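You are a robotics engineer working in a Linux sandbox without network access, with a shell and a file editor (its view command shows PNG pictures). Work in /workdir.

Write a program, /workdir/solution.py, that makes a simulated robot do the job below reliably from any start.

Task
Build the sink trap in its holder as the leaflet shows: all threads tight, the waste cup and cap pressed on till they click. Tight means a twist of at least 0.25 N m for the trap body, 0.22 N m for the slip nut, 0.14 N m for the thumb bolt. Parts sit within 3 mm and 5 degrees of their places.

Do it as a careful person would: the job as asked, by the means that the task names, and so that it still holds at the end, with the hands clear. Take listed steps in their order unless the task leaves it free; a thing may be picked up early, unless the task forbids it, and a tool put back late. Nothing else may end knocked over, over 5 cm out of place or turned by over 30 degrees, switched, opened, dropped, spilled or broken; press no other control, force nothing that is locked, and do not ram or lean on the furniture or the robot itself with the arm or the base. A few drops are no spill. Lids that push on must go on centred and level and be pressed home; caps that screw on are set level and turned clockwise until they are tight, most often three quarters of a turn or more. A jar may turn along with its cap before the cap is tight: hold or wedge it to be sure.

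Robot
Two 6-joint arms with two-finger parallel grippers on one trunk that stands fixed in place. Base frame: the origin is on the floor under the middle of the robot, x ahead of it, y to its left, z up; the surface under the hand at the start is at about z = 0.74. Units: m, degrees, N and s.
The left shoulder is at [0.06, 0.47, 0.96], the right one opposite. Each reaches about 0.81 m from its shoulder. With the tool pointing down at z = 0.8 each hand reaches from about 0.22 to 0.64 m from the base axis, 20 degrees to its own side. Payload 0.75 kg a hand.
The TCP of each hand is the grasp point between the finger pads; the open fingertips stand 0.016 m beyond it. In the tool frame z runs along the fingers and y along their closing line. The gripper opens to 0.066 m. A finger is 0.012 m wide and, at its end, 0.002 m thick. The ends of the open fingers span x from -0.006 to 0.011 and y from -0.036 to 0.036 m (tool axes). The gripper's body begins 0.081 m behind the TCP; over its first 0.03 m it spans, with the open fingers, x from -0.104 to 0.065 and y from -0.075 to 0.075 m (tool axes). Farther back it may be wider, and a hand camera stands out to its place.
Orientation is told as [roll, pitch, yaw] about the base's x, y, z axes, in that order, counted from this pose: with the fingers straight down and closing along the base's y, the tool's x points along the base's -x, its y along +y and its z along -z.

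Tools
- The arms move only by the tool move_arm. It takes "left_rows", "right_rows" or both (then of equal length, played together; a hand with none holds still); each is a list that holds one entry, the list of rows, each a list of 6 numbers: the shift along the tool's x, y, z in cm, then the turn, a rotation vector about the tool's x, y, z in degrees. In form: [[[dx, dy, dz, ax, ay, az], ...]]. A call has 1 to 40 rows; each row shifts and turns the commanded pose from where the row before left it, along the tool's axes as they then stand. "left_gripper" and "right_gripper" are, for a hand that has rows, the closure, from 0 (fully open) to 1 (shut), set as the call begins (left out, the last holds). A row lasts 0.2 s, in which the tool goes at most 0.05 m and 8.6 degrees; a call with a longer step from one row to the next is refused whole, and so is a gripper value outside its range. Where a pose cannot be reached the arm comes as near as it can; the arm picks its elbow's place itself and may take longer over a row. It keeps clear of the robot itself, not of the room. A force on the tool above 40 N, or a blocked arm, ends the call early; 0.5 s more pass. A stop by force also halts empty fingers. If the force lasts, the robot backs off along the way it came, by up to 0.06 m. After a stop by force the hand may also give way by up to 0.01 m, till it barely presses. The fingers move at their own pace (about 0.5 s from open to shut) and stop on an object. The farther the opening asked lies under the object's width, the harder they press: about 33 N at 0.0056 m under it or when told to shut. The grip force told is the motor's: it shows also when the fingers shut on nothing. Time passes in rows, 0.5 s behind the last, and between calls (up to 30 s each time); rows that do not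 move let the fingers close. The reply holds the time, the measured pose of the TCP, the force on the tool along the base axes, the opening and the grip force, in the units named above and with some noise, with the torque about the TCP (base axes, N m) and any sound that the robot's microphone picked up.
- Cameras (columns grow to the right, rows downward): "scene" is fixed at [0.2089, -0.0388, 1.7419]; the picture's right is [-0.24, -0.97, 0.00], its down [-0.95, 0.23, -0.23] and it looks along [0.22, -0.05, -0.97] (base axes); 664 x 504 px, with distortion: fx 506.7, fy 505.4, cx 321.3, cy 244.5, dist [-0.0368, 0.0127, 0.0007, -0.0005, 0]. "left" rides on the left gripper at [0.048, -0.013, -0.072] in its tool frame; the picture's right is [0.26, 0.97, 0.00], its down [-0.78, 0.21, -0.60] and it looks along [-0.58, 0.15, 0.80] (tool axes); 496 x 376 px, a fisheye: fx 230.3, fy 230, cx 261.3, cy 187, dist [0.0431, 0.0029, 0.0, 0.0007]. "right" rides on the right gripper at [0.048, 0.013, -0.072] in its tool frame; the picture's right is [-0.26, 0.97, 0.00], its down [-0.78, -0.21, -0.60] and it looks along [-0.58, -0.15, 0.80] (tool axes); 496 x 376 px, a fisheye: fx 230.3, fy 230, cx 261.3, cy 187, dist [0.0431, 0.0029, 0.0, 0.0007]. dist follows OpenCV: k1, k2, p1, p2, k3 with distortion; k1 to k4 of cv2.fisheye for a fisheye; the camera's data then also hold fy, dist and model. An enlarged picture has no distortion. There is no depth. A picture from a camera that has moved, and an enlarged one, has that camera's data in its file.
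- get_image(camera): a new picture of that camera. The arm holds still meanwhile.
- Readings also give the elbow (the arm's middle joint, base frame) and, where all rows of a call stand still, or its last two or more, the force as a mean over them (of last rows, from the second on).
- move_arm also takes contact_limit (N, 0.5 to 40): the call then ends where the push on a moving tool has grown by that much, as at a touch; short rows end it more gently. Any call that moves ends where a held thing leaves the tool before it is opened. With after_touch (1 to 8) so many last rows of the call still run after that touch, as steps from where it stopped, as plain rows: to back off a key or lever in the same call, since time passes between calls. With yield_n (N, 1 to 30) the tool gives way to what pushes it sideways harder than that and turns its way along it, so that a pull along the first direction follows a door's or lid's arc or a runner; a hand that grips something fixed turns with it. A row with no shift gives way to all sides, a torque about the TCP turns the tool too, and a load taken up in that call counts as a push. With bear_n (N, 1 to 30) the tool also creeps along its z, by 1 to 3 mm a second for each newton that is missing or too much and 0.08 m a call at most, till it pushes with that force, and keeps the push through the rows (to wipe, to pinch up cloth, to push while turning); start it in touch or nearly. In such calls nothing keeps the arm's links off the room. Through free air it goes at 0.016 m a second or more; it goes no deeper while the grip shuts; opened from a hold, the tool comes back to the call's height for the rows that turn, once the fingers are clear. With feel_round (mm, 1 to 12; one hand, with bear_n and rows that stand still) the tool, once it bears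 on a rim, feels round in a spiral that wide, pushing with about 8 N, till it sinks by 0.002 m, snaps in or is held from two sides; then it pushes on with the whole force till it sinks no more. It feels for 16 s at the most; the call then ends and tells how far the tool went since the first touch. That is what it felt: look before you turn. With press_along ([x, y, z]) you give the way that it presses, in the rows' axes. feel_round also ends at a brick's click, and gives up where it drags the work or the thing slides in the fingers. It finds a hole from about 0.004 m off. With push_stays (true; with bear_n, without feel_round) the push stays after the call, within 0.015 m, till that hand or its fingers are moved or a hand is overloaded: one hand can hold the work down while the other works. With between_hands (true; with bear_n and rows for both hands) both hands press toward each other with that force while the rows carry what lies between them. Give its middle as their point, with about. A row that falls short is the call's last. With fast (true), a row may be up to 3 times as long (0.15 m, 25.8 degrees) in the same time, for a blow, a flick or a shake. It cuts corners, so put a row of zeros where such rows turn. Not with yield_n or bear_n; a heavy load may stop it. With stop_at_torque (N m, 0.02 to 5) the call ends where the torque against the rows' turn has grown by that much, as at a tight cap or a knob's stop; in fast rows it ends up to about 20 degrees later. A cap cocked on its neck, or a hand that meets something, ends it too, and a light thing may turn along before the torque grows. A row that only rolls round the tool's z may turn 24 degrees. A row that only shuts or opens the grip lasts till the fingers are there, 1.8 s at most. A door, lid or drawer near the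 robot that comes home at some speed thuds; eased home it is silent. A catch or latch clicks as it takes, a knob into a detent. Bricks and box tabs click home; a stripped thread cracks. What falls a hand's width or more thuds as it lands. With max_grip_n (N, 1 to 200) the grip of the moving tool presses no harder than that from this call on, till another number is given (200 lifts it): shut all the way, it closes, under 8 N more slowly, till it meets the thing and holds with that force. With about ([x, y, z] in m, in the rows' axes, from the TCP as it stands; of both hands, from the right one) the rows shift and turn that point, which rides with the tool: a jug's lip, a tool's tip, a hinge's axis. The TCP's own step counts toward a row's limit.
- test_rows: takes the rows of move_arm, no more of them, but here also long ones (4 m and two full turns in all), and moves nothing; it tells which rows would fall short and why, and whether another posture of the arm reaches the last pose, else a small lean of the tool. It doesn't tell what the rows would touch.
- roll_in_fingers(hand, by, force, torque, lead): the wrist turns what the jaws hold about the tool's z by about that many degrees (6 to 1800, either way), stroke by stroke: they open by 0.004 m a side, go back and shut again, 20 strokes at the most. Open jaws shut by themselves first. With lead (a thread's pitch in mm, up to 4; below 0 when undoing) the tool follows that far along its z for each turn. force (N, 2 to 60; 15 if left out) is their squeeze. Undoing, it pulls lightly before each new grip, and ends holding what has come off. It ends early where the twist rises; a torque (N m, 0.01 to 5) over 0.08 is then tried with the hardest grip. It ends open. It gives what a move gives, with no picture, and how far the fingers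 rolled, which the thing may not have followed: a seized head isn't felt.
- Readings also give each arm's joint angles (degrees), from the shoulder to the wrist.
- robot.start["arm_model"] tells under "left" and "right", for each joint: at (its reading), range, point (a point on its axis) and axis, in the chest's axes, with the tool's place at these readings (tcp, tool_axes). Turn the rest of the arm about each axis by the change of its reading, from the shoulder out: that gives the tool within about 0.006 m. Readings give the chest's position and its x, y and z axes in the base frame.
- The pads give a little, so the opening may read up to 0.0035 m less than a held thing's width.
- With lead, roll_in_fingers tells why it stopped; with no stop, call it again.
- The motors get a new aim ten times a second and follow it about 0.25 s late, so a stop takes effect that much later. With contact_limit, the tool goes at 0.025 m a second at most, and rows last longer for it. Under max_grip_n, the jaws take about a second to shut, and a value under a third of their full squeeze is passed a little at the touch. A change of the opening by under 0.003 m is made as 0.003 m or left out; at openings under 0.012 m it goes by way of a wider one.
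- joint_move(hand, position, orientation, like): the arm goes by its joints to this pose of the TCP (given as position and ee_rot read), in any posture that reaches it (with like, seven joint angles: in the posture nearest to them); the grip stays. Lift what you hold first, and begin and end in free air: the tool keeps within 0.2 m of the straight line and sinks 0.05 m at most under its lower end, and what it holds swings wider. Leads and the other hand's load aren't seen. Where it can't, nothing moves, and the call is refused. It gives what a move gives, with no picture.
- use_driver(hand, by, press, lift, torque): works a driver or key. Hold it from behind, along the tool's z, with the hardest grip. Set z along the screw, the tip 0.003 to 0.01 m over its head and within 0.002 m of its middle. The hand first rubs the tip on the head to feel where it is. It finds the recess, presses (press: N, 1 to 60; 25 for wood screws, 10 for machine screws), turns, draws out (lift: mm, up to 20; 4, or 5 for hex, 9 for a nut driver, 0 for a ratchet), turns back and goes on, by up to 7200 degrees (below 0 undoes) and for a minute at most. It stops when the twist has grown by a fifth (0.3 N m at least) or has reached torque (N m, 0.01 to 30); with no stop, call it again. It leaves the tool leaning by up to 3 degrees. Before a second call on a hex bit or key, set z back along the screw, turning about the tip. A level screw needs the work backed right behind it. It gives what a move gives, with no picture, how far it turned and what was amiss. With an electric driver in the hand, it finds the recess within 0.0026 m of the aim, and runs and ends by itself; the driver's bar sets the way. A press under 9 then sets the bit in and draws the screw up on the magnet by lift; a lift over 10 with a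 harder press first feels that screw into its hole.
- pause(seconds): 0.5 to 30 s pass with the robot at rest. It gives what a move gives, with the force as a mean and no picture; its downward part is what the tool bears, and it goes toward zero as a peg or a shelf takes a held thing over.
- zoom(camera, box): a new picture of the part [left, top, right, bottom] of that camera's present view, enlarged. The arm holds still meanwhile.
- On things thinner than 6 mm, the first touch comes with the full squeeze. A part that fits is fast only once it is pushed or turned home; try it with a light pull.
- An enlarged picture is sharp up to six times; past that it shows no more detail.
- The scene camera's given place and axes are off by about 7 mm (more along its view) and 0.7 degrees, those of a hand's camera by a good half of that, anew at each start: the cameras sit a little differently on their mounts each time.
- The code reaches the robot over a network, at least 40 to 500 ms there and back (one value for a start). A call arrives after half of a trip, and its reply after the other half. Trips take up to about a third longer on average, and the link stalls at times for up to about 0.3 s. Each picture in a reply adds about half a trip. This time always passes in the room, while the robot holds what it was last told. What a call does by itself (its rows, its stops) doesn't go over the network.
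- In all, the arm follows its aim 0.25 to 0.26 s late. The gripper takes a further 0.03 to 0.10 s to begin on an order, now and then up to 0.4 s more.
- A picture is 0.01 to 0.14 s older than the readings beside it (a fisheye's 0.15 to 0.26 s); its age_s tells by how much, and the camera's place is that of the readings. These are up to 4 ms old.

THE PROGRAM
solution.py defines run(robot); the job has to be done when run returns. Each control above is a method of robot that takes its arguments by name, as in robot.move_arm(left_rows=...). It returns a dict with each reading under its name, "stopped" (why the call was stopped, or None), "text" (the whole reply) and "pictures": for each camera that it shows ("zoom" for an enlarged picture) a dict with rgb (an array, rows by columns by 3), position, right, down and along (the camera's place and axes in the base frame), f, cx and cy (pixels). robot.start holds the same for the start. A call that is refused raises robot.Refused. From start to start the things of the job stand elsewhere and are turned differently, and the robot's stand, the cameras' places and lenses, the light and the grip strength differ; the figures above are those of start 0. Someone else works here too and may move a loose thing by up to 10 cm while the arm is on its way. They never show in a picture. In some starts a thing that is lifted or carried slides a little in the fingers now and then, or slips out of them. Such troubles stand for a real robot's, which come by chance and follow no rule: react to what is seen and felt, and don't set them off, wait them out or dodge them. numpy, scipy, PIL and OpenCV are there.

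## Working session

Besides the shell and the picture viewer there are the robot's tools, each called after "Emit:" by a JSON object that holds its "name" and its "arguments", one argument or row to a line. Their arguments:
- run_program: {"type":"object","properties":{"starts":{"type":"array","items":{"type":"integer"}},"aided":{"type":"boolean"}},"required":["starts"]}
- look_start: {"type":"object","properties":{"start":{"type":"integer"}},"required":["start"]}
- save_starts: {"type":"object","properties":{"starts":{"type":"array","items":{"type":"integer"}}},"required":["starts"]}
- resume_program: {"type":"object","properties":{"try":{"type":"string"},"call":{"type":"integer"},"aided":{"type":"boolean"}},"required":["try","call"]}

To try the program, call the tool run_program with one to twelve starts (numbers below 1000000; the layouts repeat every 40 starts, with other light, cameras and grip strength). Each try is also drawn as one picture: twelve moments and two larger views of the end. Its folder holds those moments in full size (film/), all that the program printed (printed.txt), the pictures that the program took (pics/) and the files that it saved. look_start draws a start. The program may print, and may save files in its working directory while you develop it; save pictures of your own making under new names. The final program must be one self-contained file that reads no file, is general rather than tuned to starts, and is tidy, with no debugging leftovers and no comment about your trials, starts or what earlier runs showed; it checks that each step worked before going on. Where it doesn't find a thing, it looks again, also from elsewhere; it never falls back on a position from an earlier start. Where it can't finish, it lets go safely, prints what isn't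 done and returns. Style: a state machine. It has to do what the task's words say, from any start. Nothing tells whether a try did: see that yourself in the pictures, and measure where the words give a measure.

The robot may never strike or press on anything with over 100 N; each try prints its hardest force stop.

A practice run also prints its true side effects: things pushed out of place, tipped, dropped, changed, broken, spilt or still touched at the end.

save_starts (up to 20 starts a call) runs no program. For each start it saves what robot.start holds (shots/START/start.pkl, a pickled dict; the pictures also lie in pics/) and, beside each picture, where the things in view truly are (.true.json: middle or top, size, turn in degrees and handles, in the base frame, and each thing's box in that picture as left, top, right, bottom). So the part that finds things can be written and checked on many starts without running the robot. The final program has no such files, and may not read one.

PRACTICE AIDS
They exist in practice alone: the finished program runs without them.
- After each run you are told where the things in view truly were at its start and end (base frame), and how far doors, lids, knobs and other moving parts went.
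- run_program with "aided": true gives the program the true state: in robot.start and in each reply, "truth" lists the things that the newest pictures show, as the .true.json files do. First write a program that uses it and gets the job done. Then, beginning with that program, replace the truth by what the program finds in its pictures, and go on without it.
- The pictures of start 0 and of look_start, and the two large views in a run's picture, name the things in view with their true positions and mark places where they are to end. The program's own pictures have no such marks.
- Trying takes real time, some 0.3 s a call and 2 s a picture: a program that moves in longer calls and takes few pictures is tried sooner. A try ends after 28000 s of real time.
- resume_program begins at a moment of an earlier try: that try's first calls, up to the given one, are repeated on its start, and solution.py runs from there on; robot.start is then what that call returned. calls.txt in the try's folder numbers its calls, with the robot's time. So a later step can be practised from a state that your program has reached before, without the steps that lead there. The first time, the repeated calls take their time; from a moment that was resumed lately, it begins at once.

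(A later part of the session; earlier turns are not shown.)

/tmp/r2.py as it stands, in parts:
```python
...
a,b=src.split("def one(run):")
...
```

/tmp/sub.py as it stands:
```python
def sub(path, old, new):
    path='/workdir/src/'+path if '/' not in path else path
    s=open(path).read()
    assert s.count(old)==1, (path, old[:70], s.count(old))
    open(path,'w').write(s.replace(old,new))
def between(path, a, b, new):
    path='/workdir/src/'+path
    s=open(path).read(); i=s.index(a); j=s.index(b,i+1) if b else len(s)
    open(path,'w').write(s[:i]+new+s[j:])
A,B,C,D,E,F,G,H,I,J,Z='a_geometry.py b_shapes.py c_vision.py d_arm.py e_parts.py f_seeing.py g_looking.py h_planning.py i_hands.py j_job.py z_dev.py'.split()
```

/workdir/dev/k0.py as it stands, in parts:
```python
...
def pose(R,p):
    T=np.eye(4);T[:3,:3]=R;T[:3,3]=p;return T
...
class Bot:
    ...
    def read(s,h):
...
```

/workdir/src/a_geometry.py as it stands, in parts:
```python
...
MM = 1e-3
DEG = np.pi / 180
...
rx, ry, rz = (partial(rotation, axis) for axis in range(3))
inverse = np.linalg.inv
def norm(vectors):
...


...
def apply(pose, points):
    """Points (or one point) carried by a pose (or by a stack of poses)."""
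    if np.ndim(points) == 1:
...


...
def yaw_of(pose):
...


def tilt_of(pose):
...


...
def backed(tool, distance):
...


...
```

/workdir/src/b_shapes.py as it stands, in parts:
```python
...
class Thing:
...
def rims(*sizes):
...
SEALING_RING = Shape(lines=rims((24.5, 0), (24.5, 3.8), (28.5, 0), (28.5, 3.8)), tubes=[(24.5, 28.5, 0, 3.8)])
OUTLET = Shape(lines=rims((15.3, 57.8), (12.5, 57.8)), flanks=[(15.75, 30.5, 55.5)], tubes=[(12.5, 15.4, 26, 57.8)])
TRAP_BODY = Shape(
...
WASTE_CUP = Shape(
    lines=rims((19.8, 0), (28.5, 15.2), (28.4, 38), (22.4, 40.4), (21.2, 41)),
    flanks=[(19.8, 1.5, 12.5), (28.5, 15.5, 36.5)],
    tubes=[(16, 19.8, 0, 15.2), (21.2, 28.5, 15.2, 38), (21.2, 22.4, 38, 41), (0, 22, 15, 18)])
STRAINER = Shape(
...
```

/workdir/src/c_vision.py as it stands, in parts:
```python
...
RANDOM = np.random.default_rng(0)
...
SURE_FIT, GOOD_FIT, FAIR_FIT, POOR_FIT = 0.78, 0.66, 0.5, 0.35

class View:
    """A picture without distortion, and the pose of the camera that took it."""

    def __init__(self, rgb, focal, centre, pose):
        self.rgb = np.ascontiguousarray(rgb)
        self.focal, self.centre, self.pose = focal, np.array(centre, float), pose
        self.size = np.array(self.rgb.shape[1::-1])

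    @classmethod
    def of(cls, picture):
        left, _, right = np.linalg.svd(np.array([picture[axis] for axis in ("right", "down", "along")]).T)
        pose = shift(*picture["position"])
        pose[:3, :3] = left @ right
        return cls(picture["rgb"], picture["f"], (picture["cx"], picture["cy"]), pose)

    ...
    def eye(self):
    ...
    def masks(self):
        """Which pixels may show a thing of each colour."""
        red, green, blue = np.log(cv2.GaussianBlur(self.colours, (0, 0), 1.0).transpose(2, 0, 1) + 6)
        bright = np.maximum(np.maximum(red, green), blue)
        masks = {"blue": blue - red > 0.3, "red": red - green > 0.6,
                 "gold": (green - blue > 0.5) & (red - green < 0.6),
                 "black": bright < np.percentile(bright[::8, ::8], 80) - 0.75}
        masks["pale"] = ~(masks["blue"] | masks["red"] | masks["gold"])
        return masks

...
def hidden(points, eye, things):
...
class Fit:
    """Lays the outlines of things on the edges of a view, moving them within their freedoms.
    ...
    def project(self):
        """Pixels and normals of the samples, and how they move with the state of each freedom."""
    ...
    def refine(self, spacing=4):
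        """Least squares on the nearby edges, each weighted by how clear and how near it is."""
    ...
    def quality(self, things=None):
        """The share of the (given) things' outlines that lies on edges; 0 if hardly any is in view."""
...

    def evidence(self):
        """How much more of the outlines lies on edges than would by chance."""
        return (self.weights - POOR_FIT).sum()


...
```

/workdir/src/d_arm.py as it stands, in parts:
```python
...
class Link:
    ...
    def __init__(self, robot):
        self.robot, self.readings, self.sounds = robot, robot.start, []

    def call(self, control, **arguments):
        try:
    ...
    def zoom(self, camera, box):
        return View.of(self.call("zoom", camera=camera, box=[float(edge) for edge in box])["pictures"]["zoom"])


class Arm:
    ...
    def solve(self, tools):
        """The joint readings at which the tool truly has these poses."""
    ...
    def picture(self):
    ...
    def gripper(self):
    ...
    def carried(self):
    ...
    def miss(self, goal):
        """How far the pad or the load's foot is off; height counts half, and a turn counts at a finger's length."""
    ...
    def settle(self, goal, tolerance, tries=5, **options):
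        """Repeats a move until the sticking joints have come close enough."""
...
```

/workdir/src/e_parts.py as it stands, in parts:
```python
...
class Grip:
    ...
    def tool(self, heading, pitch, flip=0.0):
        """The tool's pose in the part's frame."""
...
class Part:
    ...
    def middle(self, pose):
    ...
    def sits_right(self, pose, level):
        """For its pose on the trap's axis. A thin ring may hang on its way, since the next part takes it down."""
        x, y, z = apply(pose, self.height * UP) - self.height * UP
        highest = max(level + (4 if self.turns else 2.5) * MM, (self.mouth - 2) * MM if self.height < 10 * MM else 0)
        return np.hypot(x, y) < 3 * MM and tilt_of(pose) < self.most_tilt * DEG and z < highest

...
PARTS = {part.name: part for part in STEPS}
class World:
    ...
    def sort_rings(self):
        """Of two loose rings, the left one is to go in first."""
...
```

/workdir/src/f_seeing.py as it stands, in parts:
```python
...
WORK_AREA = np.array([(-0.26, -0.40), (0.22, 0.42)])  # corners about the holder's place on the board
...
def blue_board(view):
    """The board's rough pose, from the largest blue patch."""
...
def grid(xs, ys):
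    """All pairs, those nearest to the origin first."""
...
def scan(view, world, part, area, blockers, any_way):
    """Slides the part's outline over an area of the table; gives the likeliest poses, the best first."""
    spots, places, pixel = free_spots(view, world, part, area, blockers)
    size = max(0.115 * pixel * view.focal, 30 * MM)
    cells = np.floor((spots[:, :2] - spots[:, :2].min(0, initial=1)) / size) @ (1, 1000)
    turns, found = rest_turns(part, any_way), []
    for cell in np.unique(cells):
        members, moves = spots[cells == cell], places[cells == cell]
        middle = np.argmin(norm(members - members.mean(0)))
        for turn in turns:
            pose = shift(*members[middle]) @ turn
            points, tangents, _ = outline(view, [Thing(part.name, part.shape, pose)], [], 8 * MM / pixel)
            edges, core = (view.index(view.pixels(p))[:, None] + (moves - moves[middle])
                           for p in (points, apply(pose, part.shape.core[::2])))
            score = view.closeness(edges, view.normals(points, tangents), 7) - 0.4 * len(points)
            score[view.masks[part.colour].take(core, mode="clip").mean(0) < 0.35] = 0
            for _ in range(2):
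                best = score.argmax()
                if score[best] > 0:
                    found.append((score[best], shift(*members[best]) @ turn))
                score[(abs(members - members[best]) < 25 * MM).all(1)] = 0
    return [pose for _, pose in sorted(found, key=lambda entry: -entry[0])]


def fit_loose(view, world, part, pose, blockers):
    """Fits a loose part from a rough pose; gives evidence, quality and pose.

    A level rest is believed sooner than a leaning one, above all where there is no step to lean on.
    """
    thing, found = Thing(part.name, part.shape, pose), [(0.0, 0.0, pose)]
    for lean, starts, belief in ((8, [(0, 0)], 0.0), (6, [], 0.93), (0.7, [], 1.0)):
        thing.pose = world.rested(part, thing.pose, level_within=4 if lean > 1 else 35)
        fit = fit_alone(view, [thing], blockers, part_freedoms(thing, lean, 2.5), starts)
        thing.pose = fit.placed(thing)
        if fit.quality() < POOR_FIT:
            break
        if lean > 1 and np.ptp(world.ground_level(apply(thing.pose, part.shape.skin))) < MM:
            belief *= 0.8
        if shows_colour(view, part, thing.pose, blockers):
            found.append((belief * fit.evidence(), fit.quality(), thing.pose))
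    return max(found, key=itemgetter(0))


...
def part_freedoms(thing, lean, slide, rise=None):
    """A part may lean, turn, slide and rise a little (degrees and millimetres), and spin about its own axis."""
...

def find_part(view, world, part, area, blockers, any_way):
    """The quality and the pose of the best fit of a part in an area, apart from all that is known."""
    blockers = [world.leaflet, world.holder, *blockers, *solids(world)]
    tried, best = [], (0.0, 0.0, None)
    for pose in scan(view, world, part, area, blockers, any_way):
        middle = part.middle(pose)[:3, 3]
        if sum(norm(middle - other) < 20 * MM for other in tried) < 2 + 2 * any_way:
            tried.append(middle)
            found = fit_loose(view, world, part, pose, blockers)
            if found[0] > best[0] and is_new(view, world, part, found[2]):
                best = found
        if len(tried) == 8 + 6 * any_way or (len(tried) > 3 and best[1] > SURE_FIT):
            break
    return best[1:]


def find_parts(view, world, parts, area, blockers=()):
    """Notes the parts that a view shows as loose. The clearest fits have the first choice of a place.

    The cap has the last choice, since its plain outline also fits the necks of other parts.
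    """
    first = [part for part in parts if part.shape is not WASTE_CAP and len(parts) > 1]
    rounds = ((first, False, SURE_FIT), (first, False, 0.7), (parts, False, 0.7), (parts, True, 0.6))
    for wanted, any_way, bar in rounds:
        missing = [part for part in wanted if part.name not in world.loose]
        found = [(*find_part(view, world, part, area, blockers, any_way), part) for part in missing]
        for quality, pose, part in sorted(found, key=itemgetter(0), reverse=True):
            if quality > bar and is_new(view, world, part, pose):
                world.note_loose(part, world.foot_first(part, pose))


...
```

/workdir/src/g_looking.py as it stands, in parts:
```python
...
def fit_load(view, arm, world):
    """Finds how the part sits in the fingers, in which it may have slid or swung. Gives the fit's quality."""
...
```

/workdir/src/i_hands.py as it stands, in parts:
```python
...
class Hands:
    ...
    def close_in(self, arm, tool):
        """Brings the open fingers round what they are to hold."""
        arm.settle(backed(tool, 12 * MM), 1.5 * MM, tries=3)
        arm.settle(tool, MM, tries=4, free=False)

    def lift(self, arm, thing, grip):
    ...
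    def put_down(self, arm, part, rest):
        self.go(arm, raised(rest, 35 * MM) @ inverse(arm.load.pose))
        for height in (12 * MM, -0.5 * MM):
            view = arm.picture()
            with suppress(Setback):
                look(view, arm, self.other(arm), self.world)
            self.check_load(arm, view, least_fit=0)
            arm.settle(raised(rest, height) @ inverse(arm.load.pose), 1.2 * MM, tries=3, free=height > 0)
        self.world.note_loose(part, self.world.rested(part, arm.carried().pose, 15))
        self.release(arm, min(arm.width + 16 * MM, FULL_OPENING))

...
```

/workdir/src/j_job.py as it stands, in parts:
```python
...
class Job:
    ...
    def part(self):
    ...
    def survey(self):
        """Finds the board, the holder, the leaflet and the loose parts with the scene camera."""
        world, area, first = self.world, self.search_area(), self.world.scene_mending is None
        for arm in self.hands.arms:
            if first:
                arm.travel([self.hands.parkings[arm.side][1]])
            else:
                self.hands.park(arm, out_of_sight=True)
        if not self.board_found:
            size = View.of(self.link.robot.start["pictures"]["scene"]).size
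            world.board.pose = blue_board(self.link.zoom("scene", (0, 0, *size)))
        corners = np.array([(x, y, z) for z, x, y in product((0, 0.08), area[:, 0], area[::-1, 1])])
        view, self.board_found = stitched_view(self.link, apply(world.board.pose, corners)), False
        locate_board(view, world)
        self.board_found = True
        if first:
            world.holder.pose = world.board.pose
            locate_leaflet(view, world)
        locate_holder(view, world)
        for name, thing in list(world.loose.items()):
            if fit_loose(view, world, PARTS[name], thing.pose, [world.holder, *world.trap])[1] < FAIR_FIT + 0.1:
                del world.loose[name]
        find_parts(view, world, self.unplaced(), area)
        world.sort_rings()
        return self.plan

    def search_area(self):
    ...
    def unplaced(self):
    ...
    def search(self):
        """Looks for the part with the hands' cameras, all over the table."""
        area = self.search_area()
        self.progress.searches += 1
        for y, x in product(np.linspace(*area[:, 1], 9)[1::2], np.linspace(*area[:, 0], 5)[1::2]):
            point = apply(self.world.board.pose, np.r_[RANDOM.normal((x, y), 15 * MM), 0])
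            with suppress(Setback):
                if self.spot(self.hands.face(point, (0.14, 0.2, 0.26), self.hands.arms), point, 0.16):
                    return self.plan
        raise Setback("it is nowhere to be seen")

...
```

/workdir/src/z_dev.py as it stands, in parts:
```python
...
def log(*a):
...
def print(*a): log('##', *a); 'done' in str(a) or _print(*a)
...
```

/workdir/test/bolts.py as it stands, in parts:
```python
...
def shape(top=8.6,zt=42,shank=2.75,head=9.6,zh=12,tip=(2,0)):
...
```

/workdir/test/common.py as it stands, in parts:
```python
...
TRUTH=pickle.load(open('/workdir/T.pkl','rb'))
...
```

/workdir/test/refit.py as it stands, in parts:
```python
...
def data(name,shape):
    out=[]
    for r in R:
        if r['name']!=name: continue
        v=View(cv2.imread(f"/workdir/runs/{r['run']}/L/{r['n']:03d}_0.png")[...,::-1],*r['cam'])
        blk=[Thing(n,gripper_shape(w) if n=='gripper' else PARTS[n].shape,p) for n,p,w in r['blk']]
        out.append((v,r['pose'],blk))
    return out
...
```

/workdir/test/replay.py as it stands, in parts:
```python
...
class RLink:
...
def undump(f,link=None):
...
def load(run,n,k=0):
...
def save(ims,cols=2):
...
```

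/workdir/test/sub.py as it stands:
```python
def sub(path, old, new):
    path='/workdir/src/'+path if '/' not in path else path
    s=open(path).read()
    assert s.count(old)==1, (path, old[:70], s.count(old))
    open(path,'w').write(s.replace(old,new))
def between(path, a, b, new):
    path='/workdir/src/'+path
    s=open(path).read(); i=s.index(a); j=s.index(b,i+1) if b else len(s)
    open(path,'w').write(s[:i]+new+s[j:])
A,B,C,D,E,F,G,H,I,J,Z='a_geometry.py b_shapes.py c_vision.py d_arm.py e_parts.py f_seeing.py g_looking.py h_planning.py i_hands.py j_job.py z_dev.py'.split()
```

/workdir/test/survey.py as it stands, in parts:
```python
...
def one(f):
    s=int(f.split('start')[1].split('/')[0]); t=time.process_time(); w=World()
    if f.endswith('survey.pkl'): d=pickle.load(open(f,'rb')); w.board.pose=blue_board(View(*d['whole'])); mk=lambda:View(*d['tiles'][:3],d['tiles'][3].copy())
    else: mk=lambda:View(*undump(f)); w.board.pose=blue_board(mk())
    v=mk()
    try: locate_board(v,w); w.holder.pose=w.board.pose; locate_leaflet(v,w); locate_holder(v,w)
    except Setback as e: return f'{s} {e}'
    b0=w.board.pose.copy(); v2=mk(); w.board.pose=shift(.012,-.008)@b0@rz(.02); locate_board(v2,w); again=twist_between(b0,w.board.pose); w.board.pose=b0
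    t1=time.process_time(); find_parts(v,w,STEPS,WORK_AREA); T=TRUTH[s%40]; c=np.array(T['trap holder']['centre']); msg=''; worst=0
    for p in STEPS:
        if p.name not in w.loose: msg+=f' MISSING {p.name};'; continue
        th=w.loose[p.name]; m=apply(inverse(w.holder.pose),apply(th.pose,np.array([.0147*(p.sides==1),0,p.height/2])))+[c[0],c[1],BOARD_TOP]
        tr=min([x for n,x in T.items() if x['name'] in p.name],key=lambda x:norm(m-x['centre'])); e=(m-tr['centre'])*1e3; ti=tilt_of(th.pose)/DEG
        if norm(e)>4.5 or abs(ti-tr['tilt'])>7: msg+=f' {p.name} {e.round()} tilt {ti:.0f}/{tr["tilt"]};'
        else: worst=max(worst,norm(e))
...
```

```bash
cd /workdir && cat > test/outlet3.py <<'EOF'
exec(open('/workdir/test/replay.py').read())
import re
def loadl(run,n):
    link=RLink(); arm,other,world,_,_,rd=undump(f'/workdir/runs/{run}/L/{n:03d}l.pkl',link); link.readings=rd
    f=f'/workdir/runs/{run}/L/{n:03d}_0.png'; foc,c=undump(f[:-3]+'cam'); return View(cv2.imread(f)[...,::-1],foc,c,arm.tool@arm.mount),arm,world
E=[]
for d in sorted(glob.glob('/workdir/runs/036_start*')):
    run=d.split('/')[-1]; L=open(d+'/out.txt').read().split('\n'); on=False; pick=None; loads=[]
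    for i,l in enumerate(L):
        if re.match(r'[a-z_]+ \[',l): on='trap body' in l
        if not on: continue
        if l.startswith('  pick'): pick=l; loads=[]
        if l.startswith('   load'): loads.append(int(l.split()[0][4:]))
        if 'stroke#' in l:
            tr=float(re.search(r'truth (\S+)',l)[1]); pose=None; ys=[]
            for n in loads:
                v,arm,w=loadl(run,n)
                if pose is not None: arm.load.pose=pose
                q=fit_load(v,arm,w); pose=arm.load.pose; ys.append(q)
            cam=(inverse(arm.load.pose)@arm.mount)[:3,3]; e=yaw_of(arm.carried().pose)/DEG%360-(tr-90+35)%360; E.append(e)
            print(run,f'cam bearing {np.degrees(np.arctan2(cam[1],cam[0])):.0f} err {e:.1f}',np.round(ys,2), f'tilt {tilt_of(arm.carried().pose)/DEG:.1f}')
            break
print(np.mean(E),np.std(E))
EOF
python3 test/outlet3.py
```

```text
036_start1 cam bearing 76 err 5.1 [0.79 0.8  0.8  0.81] tilt 1.1
036_start14 cam bearing 80 err 3.3 [0.78 0.79 0.77 0.78] tilt 0.9
036_start18 cam bearing -37 err -2.6 [0.71 0.69 0.69 0.71 0.72 0.72] tilt 1.9
036_start19 cam bearing -13 err -1.3 [0.7  0.61 0.63 0.61] tilt 2.4
036_start2 cam bearing -49 err -5.0 [0.7  0.67 0.7  0.71 0.73 0.69] tilt 1.2
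036_start21 cam bearing 100 err 1.4 [0.86 0.82 0.82 0.84] tilt 1.2
036_start25 cam bearing 92 err 7.1 [0.68 0.68 0.69 0.68] tilt 1.2
036_start27 cam bearing 83 err 4.4 [0.72 0.7  0.71 0.7 ] tilt 0.9
036_start31 cam bearing 77 err 5.0 [0.72 0.71 0.72 0.71] tilt 1.0
036_start36 cam bearing 1 err -0.1 [0.84 0.82 0.81 0.81] tilt 0.4
036_start6 cam bearing -46 err -2.5 [0.85 0.83 0.82 0.81 0.82] tilt 0.9
1.3510076404875624 3.7263351478337223
```

```bash
cd /workdir && cat > test/outlet4.py <<'EOF'
exec(open('/workdir/test/outlet3.py').read().split('E=[]')[0])
ims=[]
for run,n,yaw in (('036_start25',29,178),('036_start31',27,180),('036_start2',25,193)):
    v,arm,w=loadl(run,n); fit_load(v,arm,w); c=arm.carried(); mid=apply(c.pose,np.array([.02,0,.04]))
    t=Thing('t',c.shape,c.pose@rz(yaw*DEG-yaw_of(c.pose)))
    ims.append([big(v,[x],[arm.gripper()],mid,half=128,z=2,spacing=5) for x in (c,t)])
save([np.clip((i[k].astype(float)-30)*1.3,0,255).astype(np.uint8) for k in (0,1) for i in ims],3)
EOF
python3 test/outlet4.py
```

```text
(no output)
```

View /tmp/m.png

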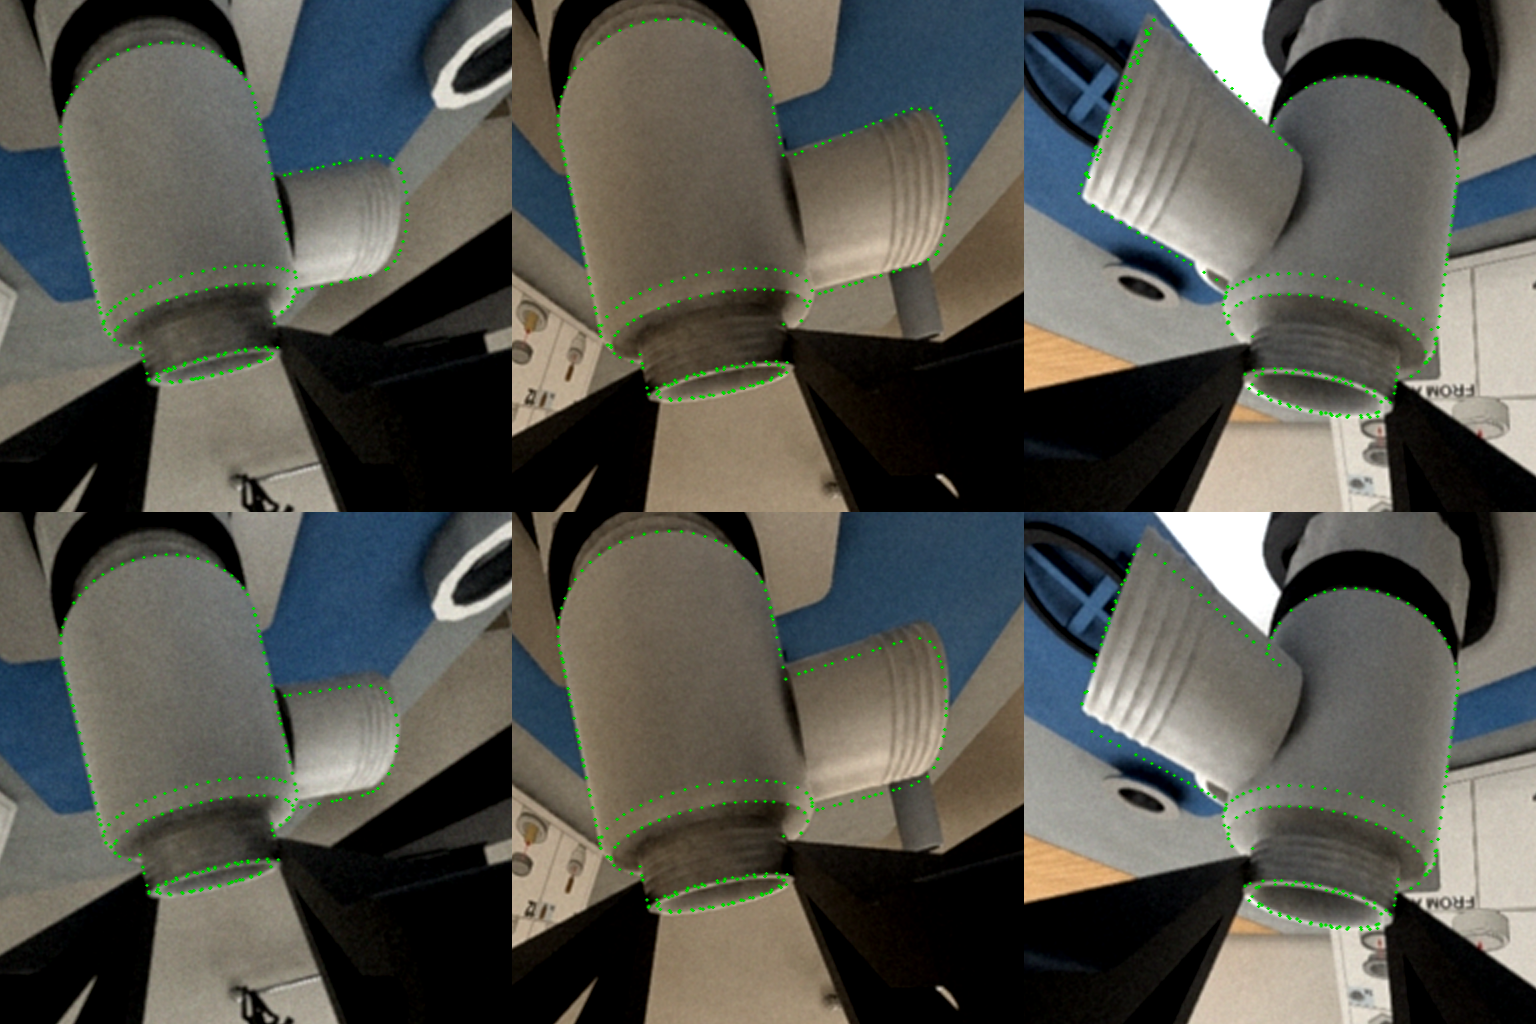

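```bash
cd /workdir && for z in 34 33.3; do sed -i -E "s/kids=\[\(shift\(z=[0-9.]+ \* MM\)/kids=[(shift(z=$z * MM)/" src/b_shapes.py; echo z=$z; python3 test/outlet3.py | cut -c1-100; done
```

```text
z=34
036_start1 cam bearing 79 err 2.4 [0.82 0.84 0.83 0.84] tilt 0.7
036_start14 cam bearing 82 err 0.6 [0.81 0.82 0.82 0.83] tilt 0.5
036_start18 cam bearing -39 err -0.9 [0.79 0.76 0.77 0.76 0.77 0.77] tilt 2.0
036_start19 cam bearing -13 err -1.2 [0.77 0.71 0.72 0.7 ] tilt 1.5
036_start2 cam bearing -51 err -2.4 [0.79 0.78 0.79 0.8  0.81 0.78] tilt 0.9
036_start21 cam bearing 101 err 0.2 [0.87 0.82 0.82 0.84] tilt 1.2
036_start25 cam bearing 97 err 2.6 [0.75 0.75 0.75 0.75] tilt 1.1
036_start27 cam bearing 87 err 0.9 [0.8  0.77 0.79 0.78] tilt 0.9
036_start31 cam bearing 80 err 2.0 [0.8  0.79 0.78 0.79] tilt 0.6
036_start36 cam bearing 1 err -0.0 [0.86 0.84 0.83 0.83] tilt 0.3
036_start6 cam bearing -48 err -0.5 [0.88 0.86 0.84 0.86 0.85] tilt 0.9
0.3411819826508339 1.5127728157027287
z=33.3
036_start1 cam bearing 80 err 1.4 [0.83 0.83 0.83 0.84] tilt 0.5
036_start14 cam bearing 83 err -0.3 [0.81 0.83 0.82 0.83] tilt 0.4
036_start18 cam bearing -39 err -0.6 [0.79 0.75 0.76 0.76 0.77 0.76] tilt 2.0
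036_start19 cam bearing -13 err -1.2 [0.74 0.7  0.7  0.67] tilt 1.2
036_start2 cam bearing -52 err -1.4 [0.79 0.78 0.8  0.79 0.8  0.78] tilt 0.9
036_start21 cam bearing 102 err -0.3 [0.86 0.81 0.83 0.84] tilt 1.2
036_start25 cam bearing 98 err 1.9 [0.76 0.75 0.76 0.74] tilt 0.3
036_start27 cam bearing 88 err -0.1 [0.81 0.77 0.8  0.8 ] tilt 0.3
036_start31 cam bearing 81 err 1.0 [0.8  0.78 0.79 0.79] tilt 0.1
036_start36 cam bearing 1 err -0.0 [0.85 0.83 0.82 0.82] tilt 0.4
036_start6 cam bearing -49 err -0.1 [0.88 0.87 0.85 0.86 0.86] tilt 1.0
0.025974786484386992 0.9705013403762659
```

```bash
cd /workdir && sed -i -E "s/kids=\[\(shift\(z=[0-9.]+ \* MM\)/kids=[(shift(z=33.5 * MM)/" src/b_shapes.py; sed -i "s/out.append((v,r\['pose'\],blk))/out.append((v,r['pose']@shift(z=.0005*(name=='trap body')),blk))/" test/refit.py; python3 test/refit.py "trap body" "waste cup"; cat test/board.py | head -30; python3 - <<'EOF'
import pickle
d=pickle.load(open('/workdir/shots/10/start.pkl','rb')); print(d.keys(), d['pictures'].keys(), d['pictures']['left'].keys())
EOF
```

```text
trap body 48 mean local [-0.11  0.04  0.07  0.36  0.1  -0.11]
    0 rim r28.40 z0.80                 dr +0.07±0.07 dz +0.53±0.27 w 0.86 n 15
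    2 rim r28.40 z51.80                dr +0.08±0.03 dz +0.06±0.09 w 0.80 n 47
    3 rim r26.50 z55.20                dr +0.01±0.03 dz +0.08±0.09 w 0.73 n 46
    4 rim r19.70 z68.70                dr +0.01±0.03 dz +0.16±0.08 w 0.84 n 39
    5 rim r17.40 z68.70                dr +0.01±0.03 dz +0.22±0.08 w 0.87 n 33
   21 flank [28.35  1.5  51.  ]        dr +0.02±0.03 dz -0.00±1.50 w 0.81 n 21
   23 flank [19.7 57.5 66.5]           dr +0.00±0.05 dz +0.00±1.50 w 0.80 n 8
   40 rim r15.30 z57.80                dr +0.40±0.06 dz +0.00±0.04 w 0.80 n 20
   41 rim r12.50 z57.80                dr +0.17±0.05 dz -0.03±0.05 w 0.83 n 15
   61 flank [15.75 30.5  55.5 ]        dr +0.23±0.03 dz +0.00±1.50 w 0.87 n 23
waste cup 37 mean local [-0.1   0.08  0.    0.04  0.11  0.  ]
    0 rim r19.80 z0.00                 dr +0.00±0.18 dz +0.13±0.29 w 0.86 n 13
    1 rim r28.50 z15.20                dr -0.02±0.05 dz +0.23±0.12 w 0.83 n 29
    2 rim r28.40 z38.00                dr +0.01±0.04 dz +0.37±0.07 w 0.79 n 51
    3 rim r22.40 z40.40                dr -0.45±0.05 dz -0.37±0.09 w 0.67 n 25
    4 rim r21.20 z41.00                dr +0.09±0.04 dz +0.30±0.07 w 0.84 n 38
   21 flank [19.8  1.5 12.5]           dr +0.04±0.60 dz +0.00±1.50 w 0.84 n 0
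   23 flank [28.5 15.5 36.5]           dr -0.02±0.04 dz -0.00±1.50 w 0.86 n 18
exec(open('/workdir/test/replay.py').read())
import multiprocessing as mp
_bf=best_fit
def best_fit(fits,enough,rating=Fit.quality):
    fits=list(fits); Q.append(' '.join(f'{f.quality():.2f}' for f in fits)); return _bf(fits,enough,rating)
def one(f):
    global Q; Q=[]
    w=World(); mk=lambda:View(*undump(f)); w.board.pose=blue_board(mk()); v=mk(); locate_board(v,w)
    b0=w.board.pose.copy(); w.board.pose=shift(.012,-.008)@b0@rz(.02); m=w.scene_mending; locate_board(mk(),w); again=twist_between(b0,w.board.pose); w.board.pose=b0; w.scene_mending=m;  locate_board(mk(),w)
    return f'{f[14:25]} {Q} {again[2]/DEG:.2f} {again[3:5]*1e3}'
fs=[min(g,key=lambda f:int(f.split('scene')[1][:-4])) for d in sorted(glob.glob('/workdir/runs/03[3-9]_*')+glob.glob('/workdir/runs/04*')) for g in [glob.glob(d+'/L/scene*.pkl')] if g]
with mp.Pool(2) as P:
    for r in P.imap(one,fs): print(r,flush=True)
dict_keys(['stopped', 'text', 'clock', 'left_position', 'left_ee_rot', 'left_ft_force', 'left_ft_torque', 'left_width', 'left_grip_force', 'left_joint angles', 'left_elbow', 'right_position', 'right_ee_rot', 'right_ft_force', 'right_ft_torque', 'right_width', 'right_grip_force', 'right_joint angles', 'right_elbow', 'chest position', 'chest axes', 'pictures', 'arm_model']) dict_keys(['scene', 'right', 'left']) dict_keys(['position', 'right', 'down', 'along', 'f', 'cx', 'cy', 'fy', 'dist', 'model', 'age_s', 'rgb'])
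```

```bash
cd /workdir && cat > /tmp/e.py <<'EOF'
exec(open('/workdir/test/sub.py').read())
sub(B,"rims((15.3, 57.8), (12.5, 57.8)), flanks=[(15.75, 30.5, 55.5)], tubes=[(12.5, 15.4, 26, 57.8)])","rims((15.7, 57.8), (12.7, 57.8)), flanks=[(15.95, 30.5, 55.5)], tubes=[(12.7, 15.7, 26, 57.8)])")
sub(B,"(22.4, 40.4)","(22.2, 40)")
sub(B,"(21.2, 22.4, 38, 41)","(21.2, 22.2, 38, 41)")
sub(C,'''class View:
''','''def white_balance(rgb):
    """The gains that turn the prevailing colour of a picture grey."""
    light = np.log(cv2.GaussianBlur(rgb, (0, 0), 1.0) + 6.0).reshape(-1, 3)
    return np.exp(np.median(light.mean(1, keepdims=True) - light, 0))


class View:
''')
sub(C,'''    def of(cls, picture):
''','''    def of(cls, picture, gains=1.0):
''')
sub(C,'''        return cls(picture["rgb"], picture["f"], (picture["cx"], picture["cy"]), pose)''',
'''        rgb = np.minimum(picture["rgb"] * gains + 0.5, 255).astype(np.uint8)
        return cls(rgb, picture["f"], (picture["cx"], picture["cy"]), pose)''')
sub(C,'''        masks = {"blue": blue - red > 0.3, "red": red - green > 0.6,
                 "gold": (green - blue > 0.5) & (red - green < 0.6),''','''        masks = {"blue": blue - red > 0.36, "red": red - green > 0.55,
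                 "gold": (green - blue > 0.42) & (red - green < 0.55),''')
sub(D,'''        self.robot, self.readings, self.sounds = robot, robot.start, []
''','''        self.robot, self.readings, self.sounds = robot, robot.start, []
        self.gains = {camera: white_balance(picture["rgb"]) for camera, picture in robot.start["pictures"].items()}
''')
sub(D,'''        return View.of(self.call("zoom", camera=camera, box=[float(edge) for edge in box])["pictures"]["zoom"])''',
'''        reply = self.call("zoom", camera=camera, box=[float(edge) for edge in box])
        return View.of(reply["pictures"]["zoom"], self.gains[camera])''')
EOF
python3 /tmp/e.py; ls runs/036_start10/pics | head; cat > test/colours.py <<'EOF'
exec(open('/workdir/test/replay.py').read())
import json
out=[]
for d in sorted(glob.glob('/workdir/shots/*/start.pkl'),key=lambda f:int(f.split('/')[-2])):
    s=int(d.split('/')[-2]); st=pickle.load(open(d,'rb')); row=[s]
    for cam in ('scene','left','right'):
        p=st['pictures'][cam]; g=white_balance(p['rgb']); v=View.of(p,g)
        r,gr,b=np.log(cv2.GaussianBlur(v.colours,(0,0),1.0).transpose(2,0,1)+6); m=v.masks['blue']
        row+= [np.log(g[2]/g[0]), np.median((b-r)[b-r>.25]) if m.sum()>300 else np.nan, (m.sum()/max((b-r>.25).sum(),1))]
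        if cam=='scene':
            T=TRUTH[s%40]['trap holder']['centre']
            try: bp=blue_board(v); e=norm(bp[:2,3]-T[:2])*1e3; y=yaw_of(bp)/DEG
            except Setback: e=y=99
    out.append(row+[e,y])
o=np.array(out); print('cast scene/left/right',[(o[:,k].min().round(2),o[:,k].max().round(2)) for k in (1,4,7)]); print('blue',[(np.nanmin(o[:,k]).round(2),np.nanmax(o[:,k]).round(2)) for k in (2,5,8)])
print('share',[np.nanpercentile(o[:,k],[0,5,50]).round(2) for k in (3,6,9)]); print(o[np.argsort(-o[:,-2])[:8]])
EOF
python3 test/colours.py
```

```text
000_left.json
000_left.png
000_right.json
000_right.png
000_scene.json
000_scene.png
002_zoom.json
002_zoom.png
004_zoom.json
004_zoom.png
cast scene/left/right [(np.float64(-0.36), np.float64(0.25)), (np.float64(-0.05), np.float64(0.31)), (np.float64(-0.03), np.float64(0.23))]
blue [(np.float64(0.51), np.float64(0.62)), (np.float64(0.51), np.float64(0.58)), (np.float64(0.52), np.float64(0.58))]
share [array([0.91, 0.91, 0.93]), array([0.93, 0.94, 0.95]), array([0.94, 0.94, 0.96])]
[[ 12.     0.09   0.52   0.92   0.14   0.55   0.95   0.11   0.54   0.96 181.63 -89.54]
 [  1.     0.12   0.53   0.93   0.18   0.54   0.94   0.07   0.55   0.95 161.12  89.07]
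 [ 35.     0.04   0.52   0.93   0.03   0.55   0.95   0.07   0.56   0.96 118.98 -89.68]
 [215.     0.04   0.54   0.94   0.19   0.53   0.95   0.07   0.55   0.96 107.54  -0.73]
 [201.     0.11   0.51   0.91   0.11   0.54   0.95   0.06   0.57   0.96 104.15   0.08]
 [ 39.     0.1    0.55   0.95   0.11   0.53   0.94   0.12   0.54   0.95 102.62   0.12]
 [ 23.     0.11   0.53   0.91   0.09   0.55   0.95   0.12   0.57   0.95  98.96  -0.07]
 [238.     0.09   0.54   0.93   0.13   0.54   0.95   0.05   0.55   0.96  87.81   0.18]]
```

```bash
cd /workdir && cat > /tmp/e.py <<'EOF'
exec(open('/workdir/test/sub.py').read())
sub(C,'''    def evidence(self):''','''    def weakest(self):
        """The same share for the direction that matches least; it is low if only straight lines happen to fit."""
        normals = self.project()[1]
        matched = (normals.T * self.weights) @ normals
        return np.linalg.eigvals(np.linalg.solve(normals.T @ normals + np.eye(2), matched)).real.min()

    def evidence(self):''')
EOF
python3 /tmp/e.py; cat > test/false.py <<'EOF'
exec(open('/workdir/test/replay.py').read())
import multiprocessing as mp
def scene(run,f):
    n=int(f.split('scene')[1][:-4]); job,*_=undump(f'/workdir/runs/{run}/L/job{n}.pkl',RLink()); w=job.world
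    rgb,foc,c,pose=undump(f); g=white_balance(cv2.imread(f'/workdir/runs/{run}/pics/000_scene.png')[...,::-1].copy())
    return View(np.minimum(rgb*g,255).astype(np.uint8),foc,c,w.scene_mending@pose),w
def rate(v,w,p,pose):
    th=Thing(p.name,p.shape,pose); f=Fit(v,[th],[w.leaflet,w.holder,*w.trap,*[t for t in w.loose.values() if t.name!=p.name]],part_freedoms(th,.3,.3)).refine(); return f'{f.quality():.2f}/{f.weakest():.2f}'
def one(a):
    run,f=a; v,w=scene(run,f); out=[run,'true']
    for k,t in w.loose.items(): out.append(rate(v,w,PARTS[k],t.pose))
    out.append('\n      false')
    for k in ('dip tube','waste cup','waste strainer','waste cap','slip nut'):
        p=PARTS[k]
        if run=='036_start21' and k in('waste cup','waste strainer'): w.loose.pop(k,None)
        q,pose=find_part(v,w,p,WORK_AREA+np.array([(-0.02, -0.08), (0.02, 0.08)]),(),True)
        out.append(f'{k[:9]} {q:.2f} '+(rate(v,w,p,pose) if pose is not None else ''))
    return ' '.join(out)
if __name__=='__main__':
  A=[(r,min(glob.glob(f'/workdir/runs/{r}/L/scene*.pkl'),key=lambda f:int(f.split('scene')[1][:-4]))) for r in ('036_start18','036_start31','036_start2','036_start19','036_start25','036_start27','036_start6')]+[('036_start21','/workdir/runs/036_start21/L/scene284.pkl')]
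  with mp.Pool(2) as P:
    for r in P.imap(one,A): print(r,flush=True)
EOF
time python3 test/false.py
```

```text
036_start18 true 0.88/0.85 0.88/0.87 0.89/0.84 0.87/0.83 0.83/0.79 0.82/0.80 0.88/0.86 0.83/0.81 0.88/0.85 0.77/0.73 0.80/0.74 
      false dip tube 0.53 0.52/0.45 waste cup 0.55 0.54/0.41 waste str 0.67 0.67/0.46 waste cap 0.76 0.74/0.68 slip nut 0.60 0.56/0.51
036_start31 true 0.87/0.82 0.88/0.86 0.87/0.85 0.89/0.87 0.85/0.81 0.82/0.81 0.82/0.77 0.80/0.79 0.89/0.87 0.87/0.83 0.88/0.83 
      false dip tube 0.70 0.70/0.66 waste cup 0.50 0.49/0.38 waste str 0.60 0.57/0.01 waste cap 0.63 0.62/0.57 slip nut 0.68 0.67/0.62
036_start2 true 0.90/0.89 0.89/0.88 0.89/0.86 0.88/0.86 0.81/0.70 0.81/0.79 0.84/0.79 0.83/0.80 0.88/0.86 0.83/0.81 0.86/0.83 
      false dip tube 0.66 0.67/0.57 waste cup 0.66 0.64/0.21 waste str 0.82 0.82/0.70 waste cap 0.62 0.58/0.50 slip nut 0.73 0.72/0.52
036_start19 true 0.89/0.88 0.89/0.88 0.89/0.86 0.87/0.86 0.82/0.80 0.87/0.85 0.79/0.75 0.88/0.87 0.79/0.72 0.80/0.78 0.88/0.85 
      false dip tube 0.65 0.65/0.60 waste cup 0.65 0.68/0.64 waste str 0.80 0.80/0.65 waste cap 0.42 0.42/0.38 slip nut 0.74 0.73/0.36
036_start25 true 0.89/0.87 0.88/0.87 0.89/0.87 0.87/0.85 0.85/0.83 0.85/0.83 0.87/0.85 0.83/0.79 0.78/0.73 0.89/0.88 0.80/0.76 
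      false dip tube 0.66 0.67/0.63 waste cup 0.67 0.68/0.66 waste str 0.81 0.81/0.75 waste cap 0.43 0.42/0.31 slip nut 0.76 0.82/0.68
036_start27 true 0.88/0.86 0.89/0.87 0.87/0.86 0.87/0.85 0.86/0.83 0.86/0.84 0.83/0.81 0.78/0.73 0.86/0.84 0.88/0.86 0.89/0.87 
      false dip tube 0.63 0.62/0.56 waste cup 0.72 0.72/0.68 waste str 0.80 0.78/0.66 waste cap 0.74 0.74/0.62 slip nut 0.64 0.64/0.48
036_start6 true 0.90/0.88 0.89/0.87 0.88/0.87 0.88/0.85 0.83/0.77 0.86/0.81 0.82/0.81 0.85/0.83 0.89/0.88 0.87/0.84 0.89/0.87 
      false dip tube 0.65 0.64/0.56 waste cup 0.63 0.63/0.35 waste str 0.81 0.80/0.66 waste cap 0.46 0.44/0.35 slip nut 0.69 0.69/0.62
036_start21 true 0.89/0.87 0.86/0.81 0.85/0.83 0.42/0.33 0.88/0.85 0.77/0.72 0.77/0.45 0.59/0.44 
      false dip tube 0.54 0.51/0.43 waste cup 0.58 0.60/0.44 waste str 0.77 0.76/0.48 waste cap 0.63 0.60/0.54 slip nut 0.67 0.57/0.44
real	1m11.300s
user	2m11.902s
sys	0m1.283s
```

```bash
cd /workdir && cat > test/false2.py <<'EOF'
exec(open('/workdir/test/false.py').read().split('def one')[0])
def one(a):
    run,f=a; v,w=scene(run,f); out=[]
    for k in ('dip tube','waste cup','waste strainer','waste cap','slip nut'):
        p=PARTS[k]
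        q,pose=find_part(v,w,p,WORK_AREA+np.array([(-0.02, -0.08), (0.02, 0.08)]),(),True)
        im=big(v,[Thing(k,p.shape,pose)],[],p.middle(pose)[:3,3],half=125,z=1,spacing=5); cv2.putText(im,f'{k[-8:]} {q:.2f} {apply(inverse(w.board.pose),pose[:3,3])[:2].round(2)}',(3,14),0,.45,(255,255,0),1); out.append(im)
    return out
A=[(r,min(glob.glob(f'/workdir/runs/{r}/L/scene*.pkl'),key=lambda f:int(f.split('scene')[1][:-4]))) for r in ('036_start31','036_start2','036_start25','036_start27')]
with mp.Pool(2) as P: save([i for r in P.map(one,A) for i in r],5)
EOF
python3 test/false2.py
```

```text
(no output)
```

View /tmp/m.png

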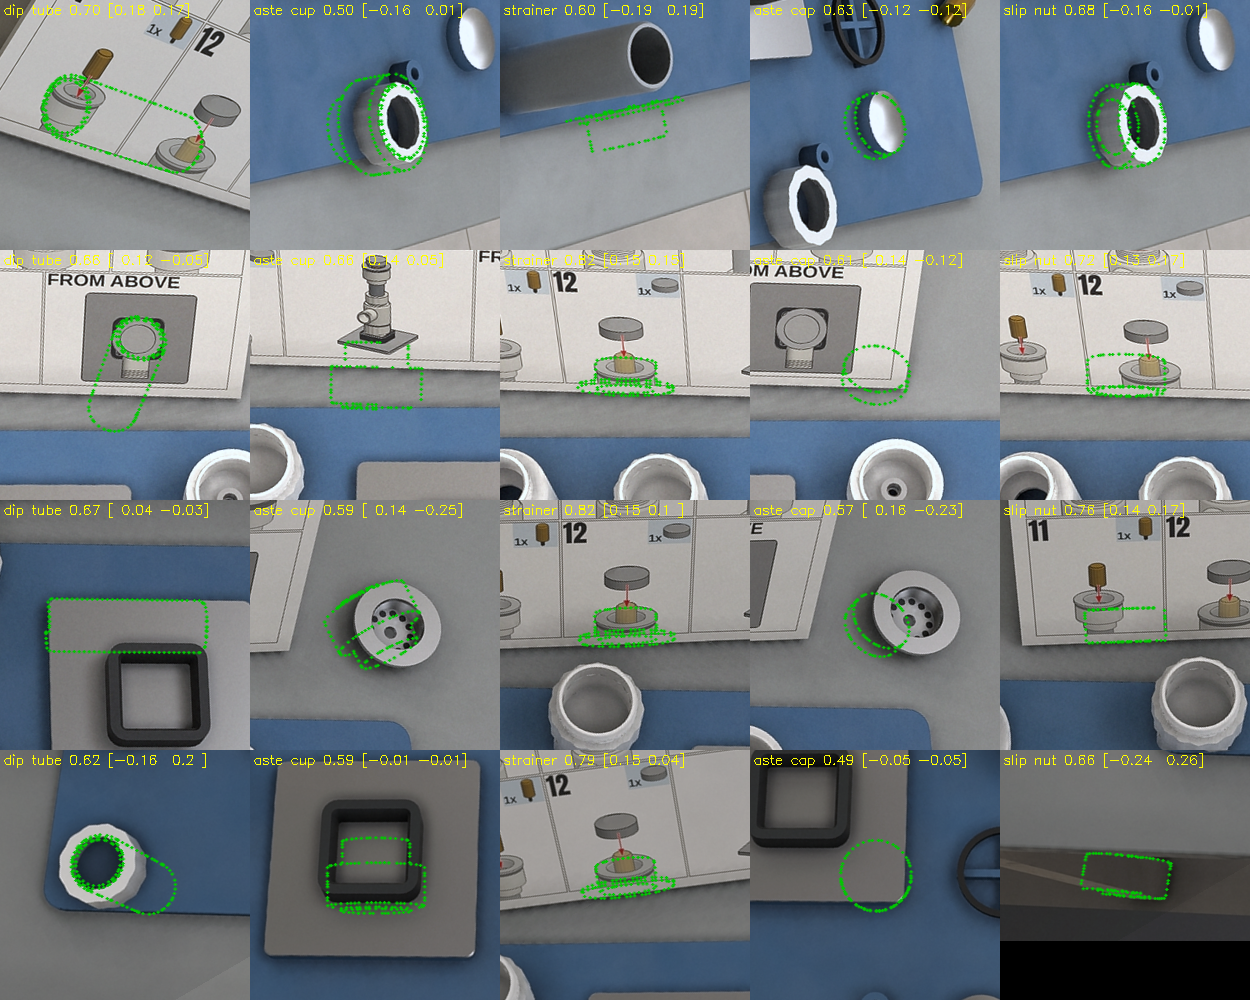

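```bash
cd /workdir && cat > /tmp/e.py <<'EOF'
exec(open('/workdir/test/sub.py').read())
sub(F,"found.append((belief * fit.evidence(), fit.quality(), thing.pose))","found.append((belief * fit.evidence(), min(fit.quality(), fit.weakest() + 0.1), thing.pose))")
sub(F,'''def find_part(view,''','''def may_be_drawn(view, world, part, pose):
    """Whether a part in this pose would show against the leaflet, whose drawings can pass for it."""
    return hidden(2 * apply(pose, part.shape.core) - view.eye, view.eye, [world.leaflet]).mean() > 0.3


def forget_moved(view, world):
    """Forgets the loose parts that are gone from their places, as far as these are in sight."""
    standing = [world.holder, *world.trap]
    for name, thing in list(world.loose.items()):
        in_sight = hidden(apply(thing.pose, thing.shape.core), view.eye, standing).mean() < 0.3
        if in_sight and fit_loose(view, world, PARTS[name], thing.pose, standing)[1] < GOOD_FIT:
            del world.loose[name]


def find_part(view,''')
sub(F,'''        if sum(norm(middle - other) < 20 * MM for other in tried) < 2 + 2 * any_way:
''','''        if any_way and may_be_drawn(view, world, part, pose):
            continue
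        if sum(norm(middle - other) < 20 * MM for other in tried) < 2 + 2 * any_way:
''')
sub(F,"(parts, False, 0.7), (parts, True, 0.6))","(parts, False, 0.7), (parts, True, 0.7))")
between(J,"        for name, thing in list(world.loose.items()):","        return self.plan",'''        forget_moved(view, world)
        find_parts(view, world, self.unplaced(), area)
        world.sort_rings()
        if self.progress.setbacks % 3 == 2:  # the scene camera may be misled, so the hands' cameras get a turn
            world.loose.pop(self.part.name, None)
''')
between(J,'''        """Looks for the part with the hands' cameras, all over the table."""''',"            with suppress(Setback):",'''        """Looks for the part with the hands' cameras: where it was last seen, then all over the table."""
        area, last = self.search_area(), self.world.last_loose.get(self.part.name)
        self.progress.searches += 1
        spots = grid(np.linspace(*area[:, 0], 5)[1::2], np.linspace(*area[:, 1], 9)[1::2])
        points = list(apply(self.world.board.pose, np.c_[RANDOM.normal(spots, 15 * MM), np.zeros(len(spots))]))
        for point in ([last.pose[:3, 3]] if last else []) + points:
''')
sub(E,"        return np.hypot(x, y) < 3 * MM and tilt_of","        return np.hypot(x, y) < (5 if self.turns else 3) * MM and tilt_of")
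sub(I,'''        arm.settle(backed(tool, 12 * MM), 1.5 * MM, tries=3)
        arm.settle(tool, MM, tries=4, free=False)
''','''        for _ in range(2):
            arm.settle(backed(tool, 12 * MM), 1.5 * MM, tries=3)
            arm.settle(tool, MM, tries=4, free=False)
            if arm.miss(tool) < 1.8 * MM:
                break
''')
EOF
python3 /tmp/e.py; python3 - <<'EOF'
s=open('/workdir/test/survey.py').read()
s=s.replace("def one(f):\n","def gain(f,rgb):\n    g=white_balance(cv2.imread('/'.join(f.split('/')[:4])+'/pics/000_scene.png')[...,::-1].copy()); return np.minimum(rgb*g+.5,255).astype(np.uint8)\ndef mkv(f,a): return View(gain(f,a[0]),a[1],a[2],a[3].copy())\ndef one(f):\n")
s=s.replace("blue_board(View(*d['whole'])); mk=lambda:View(*d['tiles'][:3],d['tiles'][3].copy())","blue_board(mkv(f,d['whole'])); mk=lambda:mkv(f,d['tiles'])").replace("mk=lambda:View(*undump(f))","mk=lambda:mkv(f,undump(f))")
s=s.replace("glob.glob('/workdir/runs/03[3-9]_*')","glob.glob('/workdir/runs/03[6-9]_*')")
open('/workdir/test/survey.py','w').write(s)
EOF
ls runs/*/survey.pkl | wc -l; ls runs/*/survey.pkl | tr '\n' ' '; ls $(dirname $(ls runs/*/survey.pkl | head -1))/pics | head -3; time python3 test/survey.py 036_start10 036_start21 036_start14 036_start25
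```

```text
14
runs/030_start0/survey.pkl runs/030_start7/survey.pkl runs/031_start41/survey.pkl runs/031_start42/survey.pkl runs/031_start43/survey.pkl runs/031_start45/survey.pkl runs/031_start46/survey.pkl runs/031_start48/survey.pkl runs/031_start49/survey.pkl runs/031_start50/survey.pkl runs/031_start58/survey.pkl runs/031_start61/survey.pkl runs/031_start62/survey.pkl runs/031_start71/survey.pkl 000_left.json
000_left.png
000_right.json
036_start10 2.3+18.1s worst 2.0 again 0.00 [0.01 0.  ] 
036_start14 2.3+19.8s worst 1.0 again 0.00 [ 0.01 -0.02]  tube foot [-0.15  0.28  0.01] top [-0.15  0.38  0.01] waste cap [-0. -2.  5.] tilt 8/16;
036_start21 2.3+45.1s worst 3.2 again 0.00 [ 0.01 -0.01] 
036_start25 1.8+20.6s worst 0.8 again -0.00 [ 0.02 -0.03]  tube foot [-0.02  0.28  0.01] top [-0.02  0.38  0.01]
real	1m8.779s
user	1m51.173s
sys	0m1.472s
```

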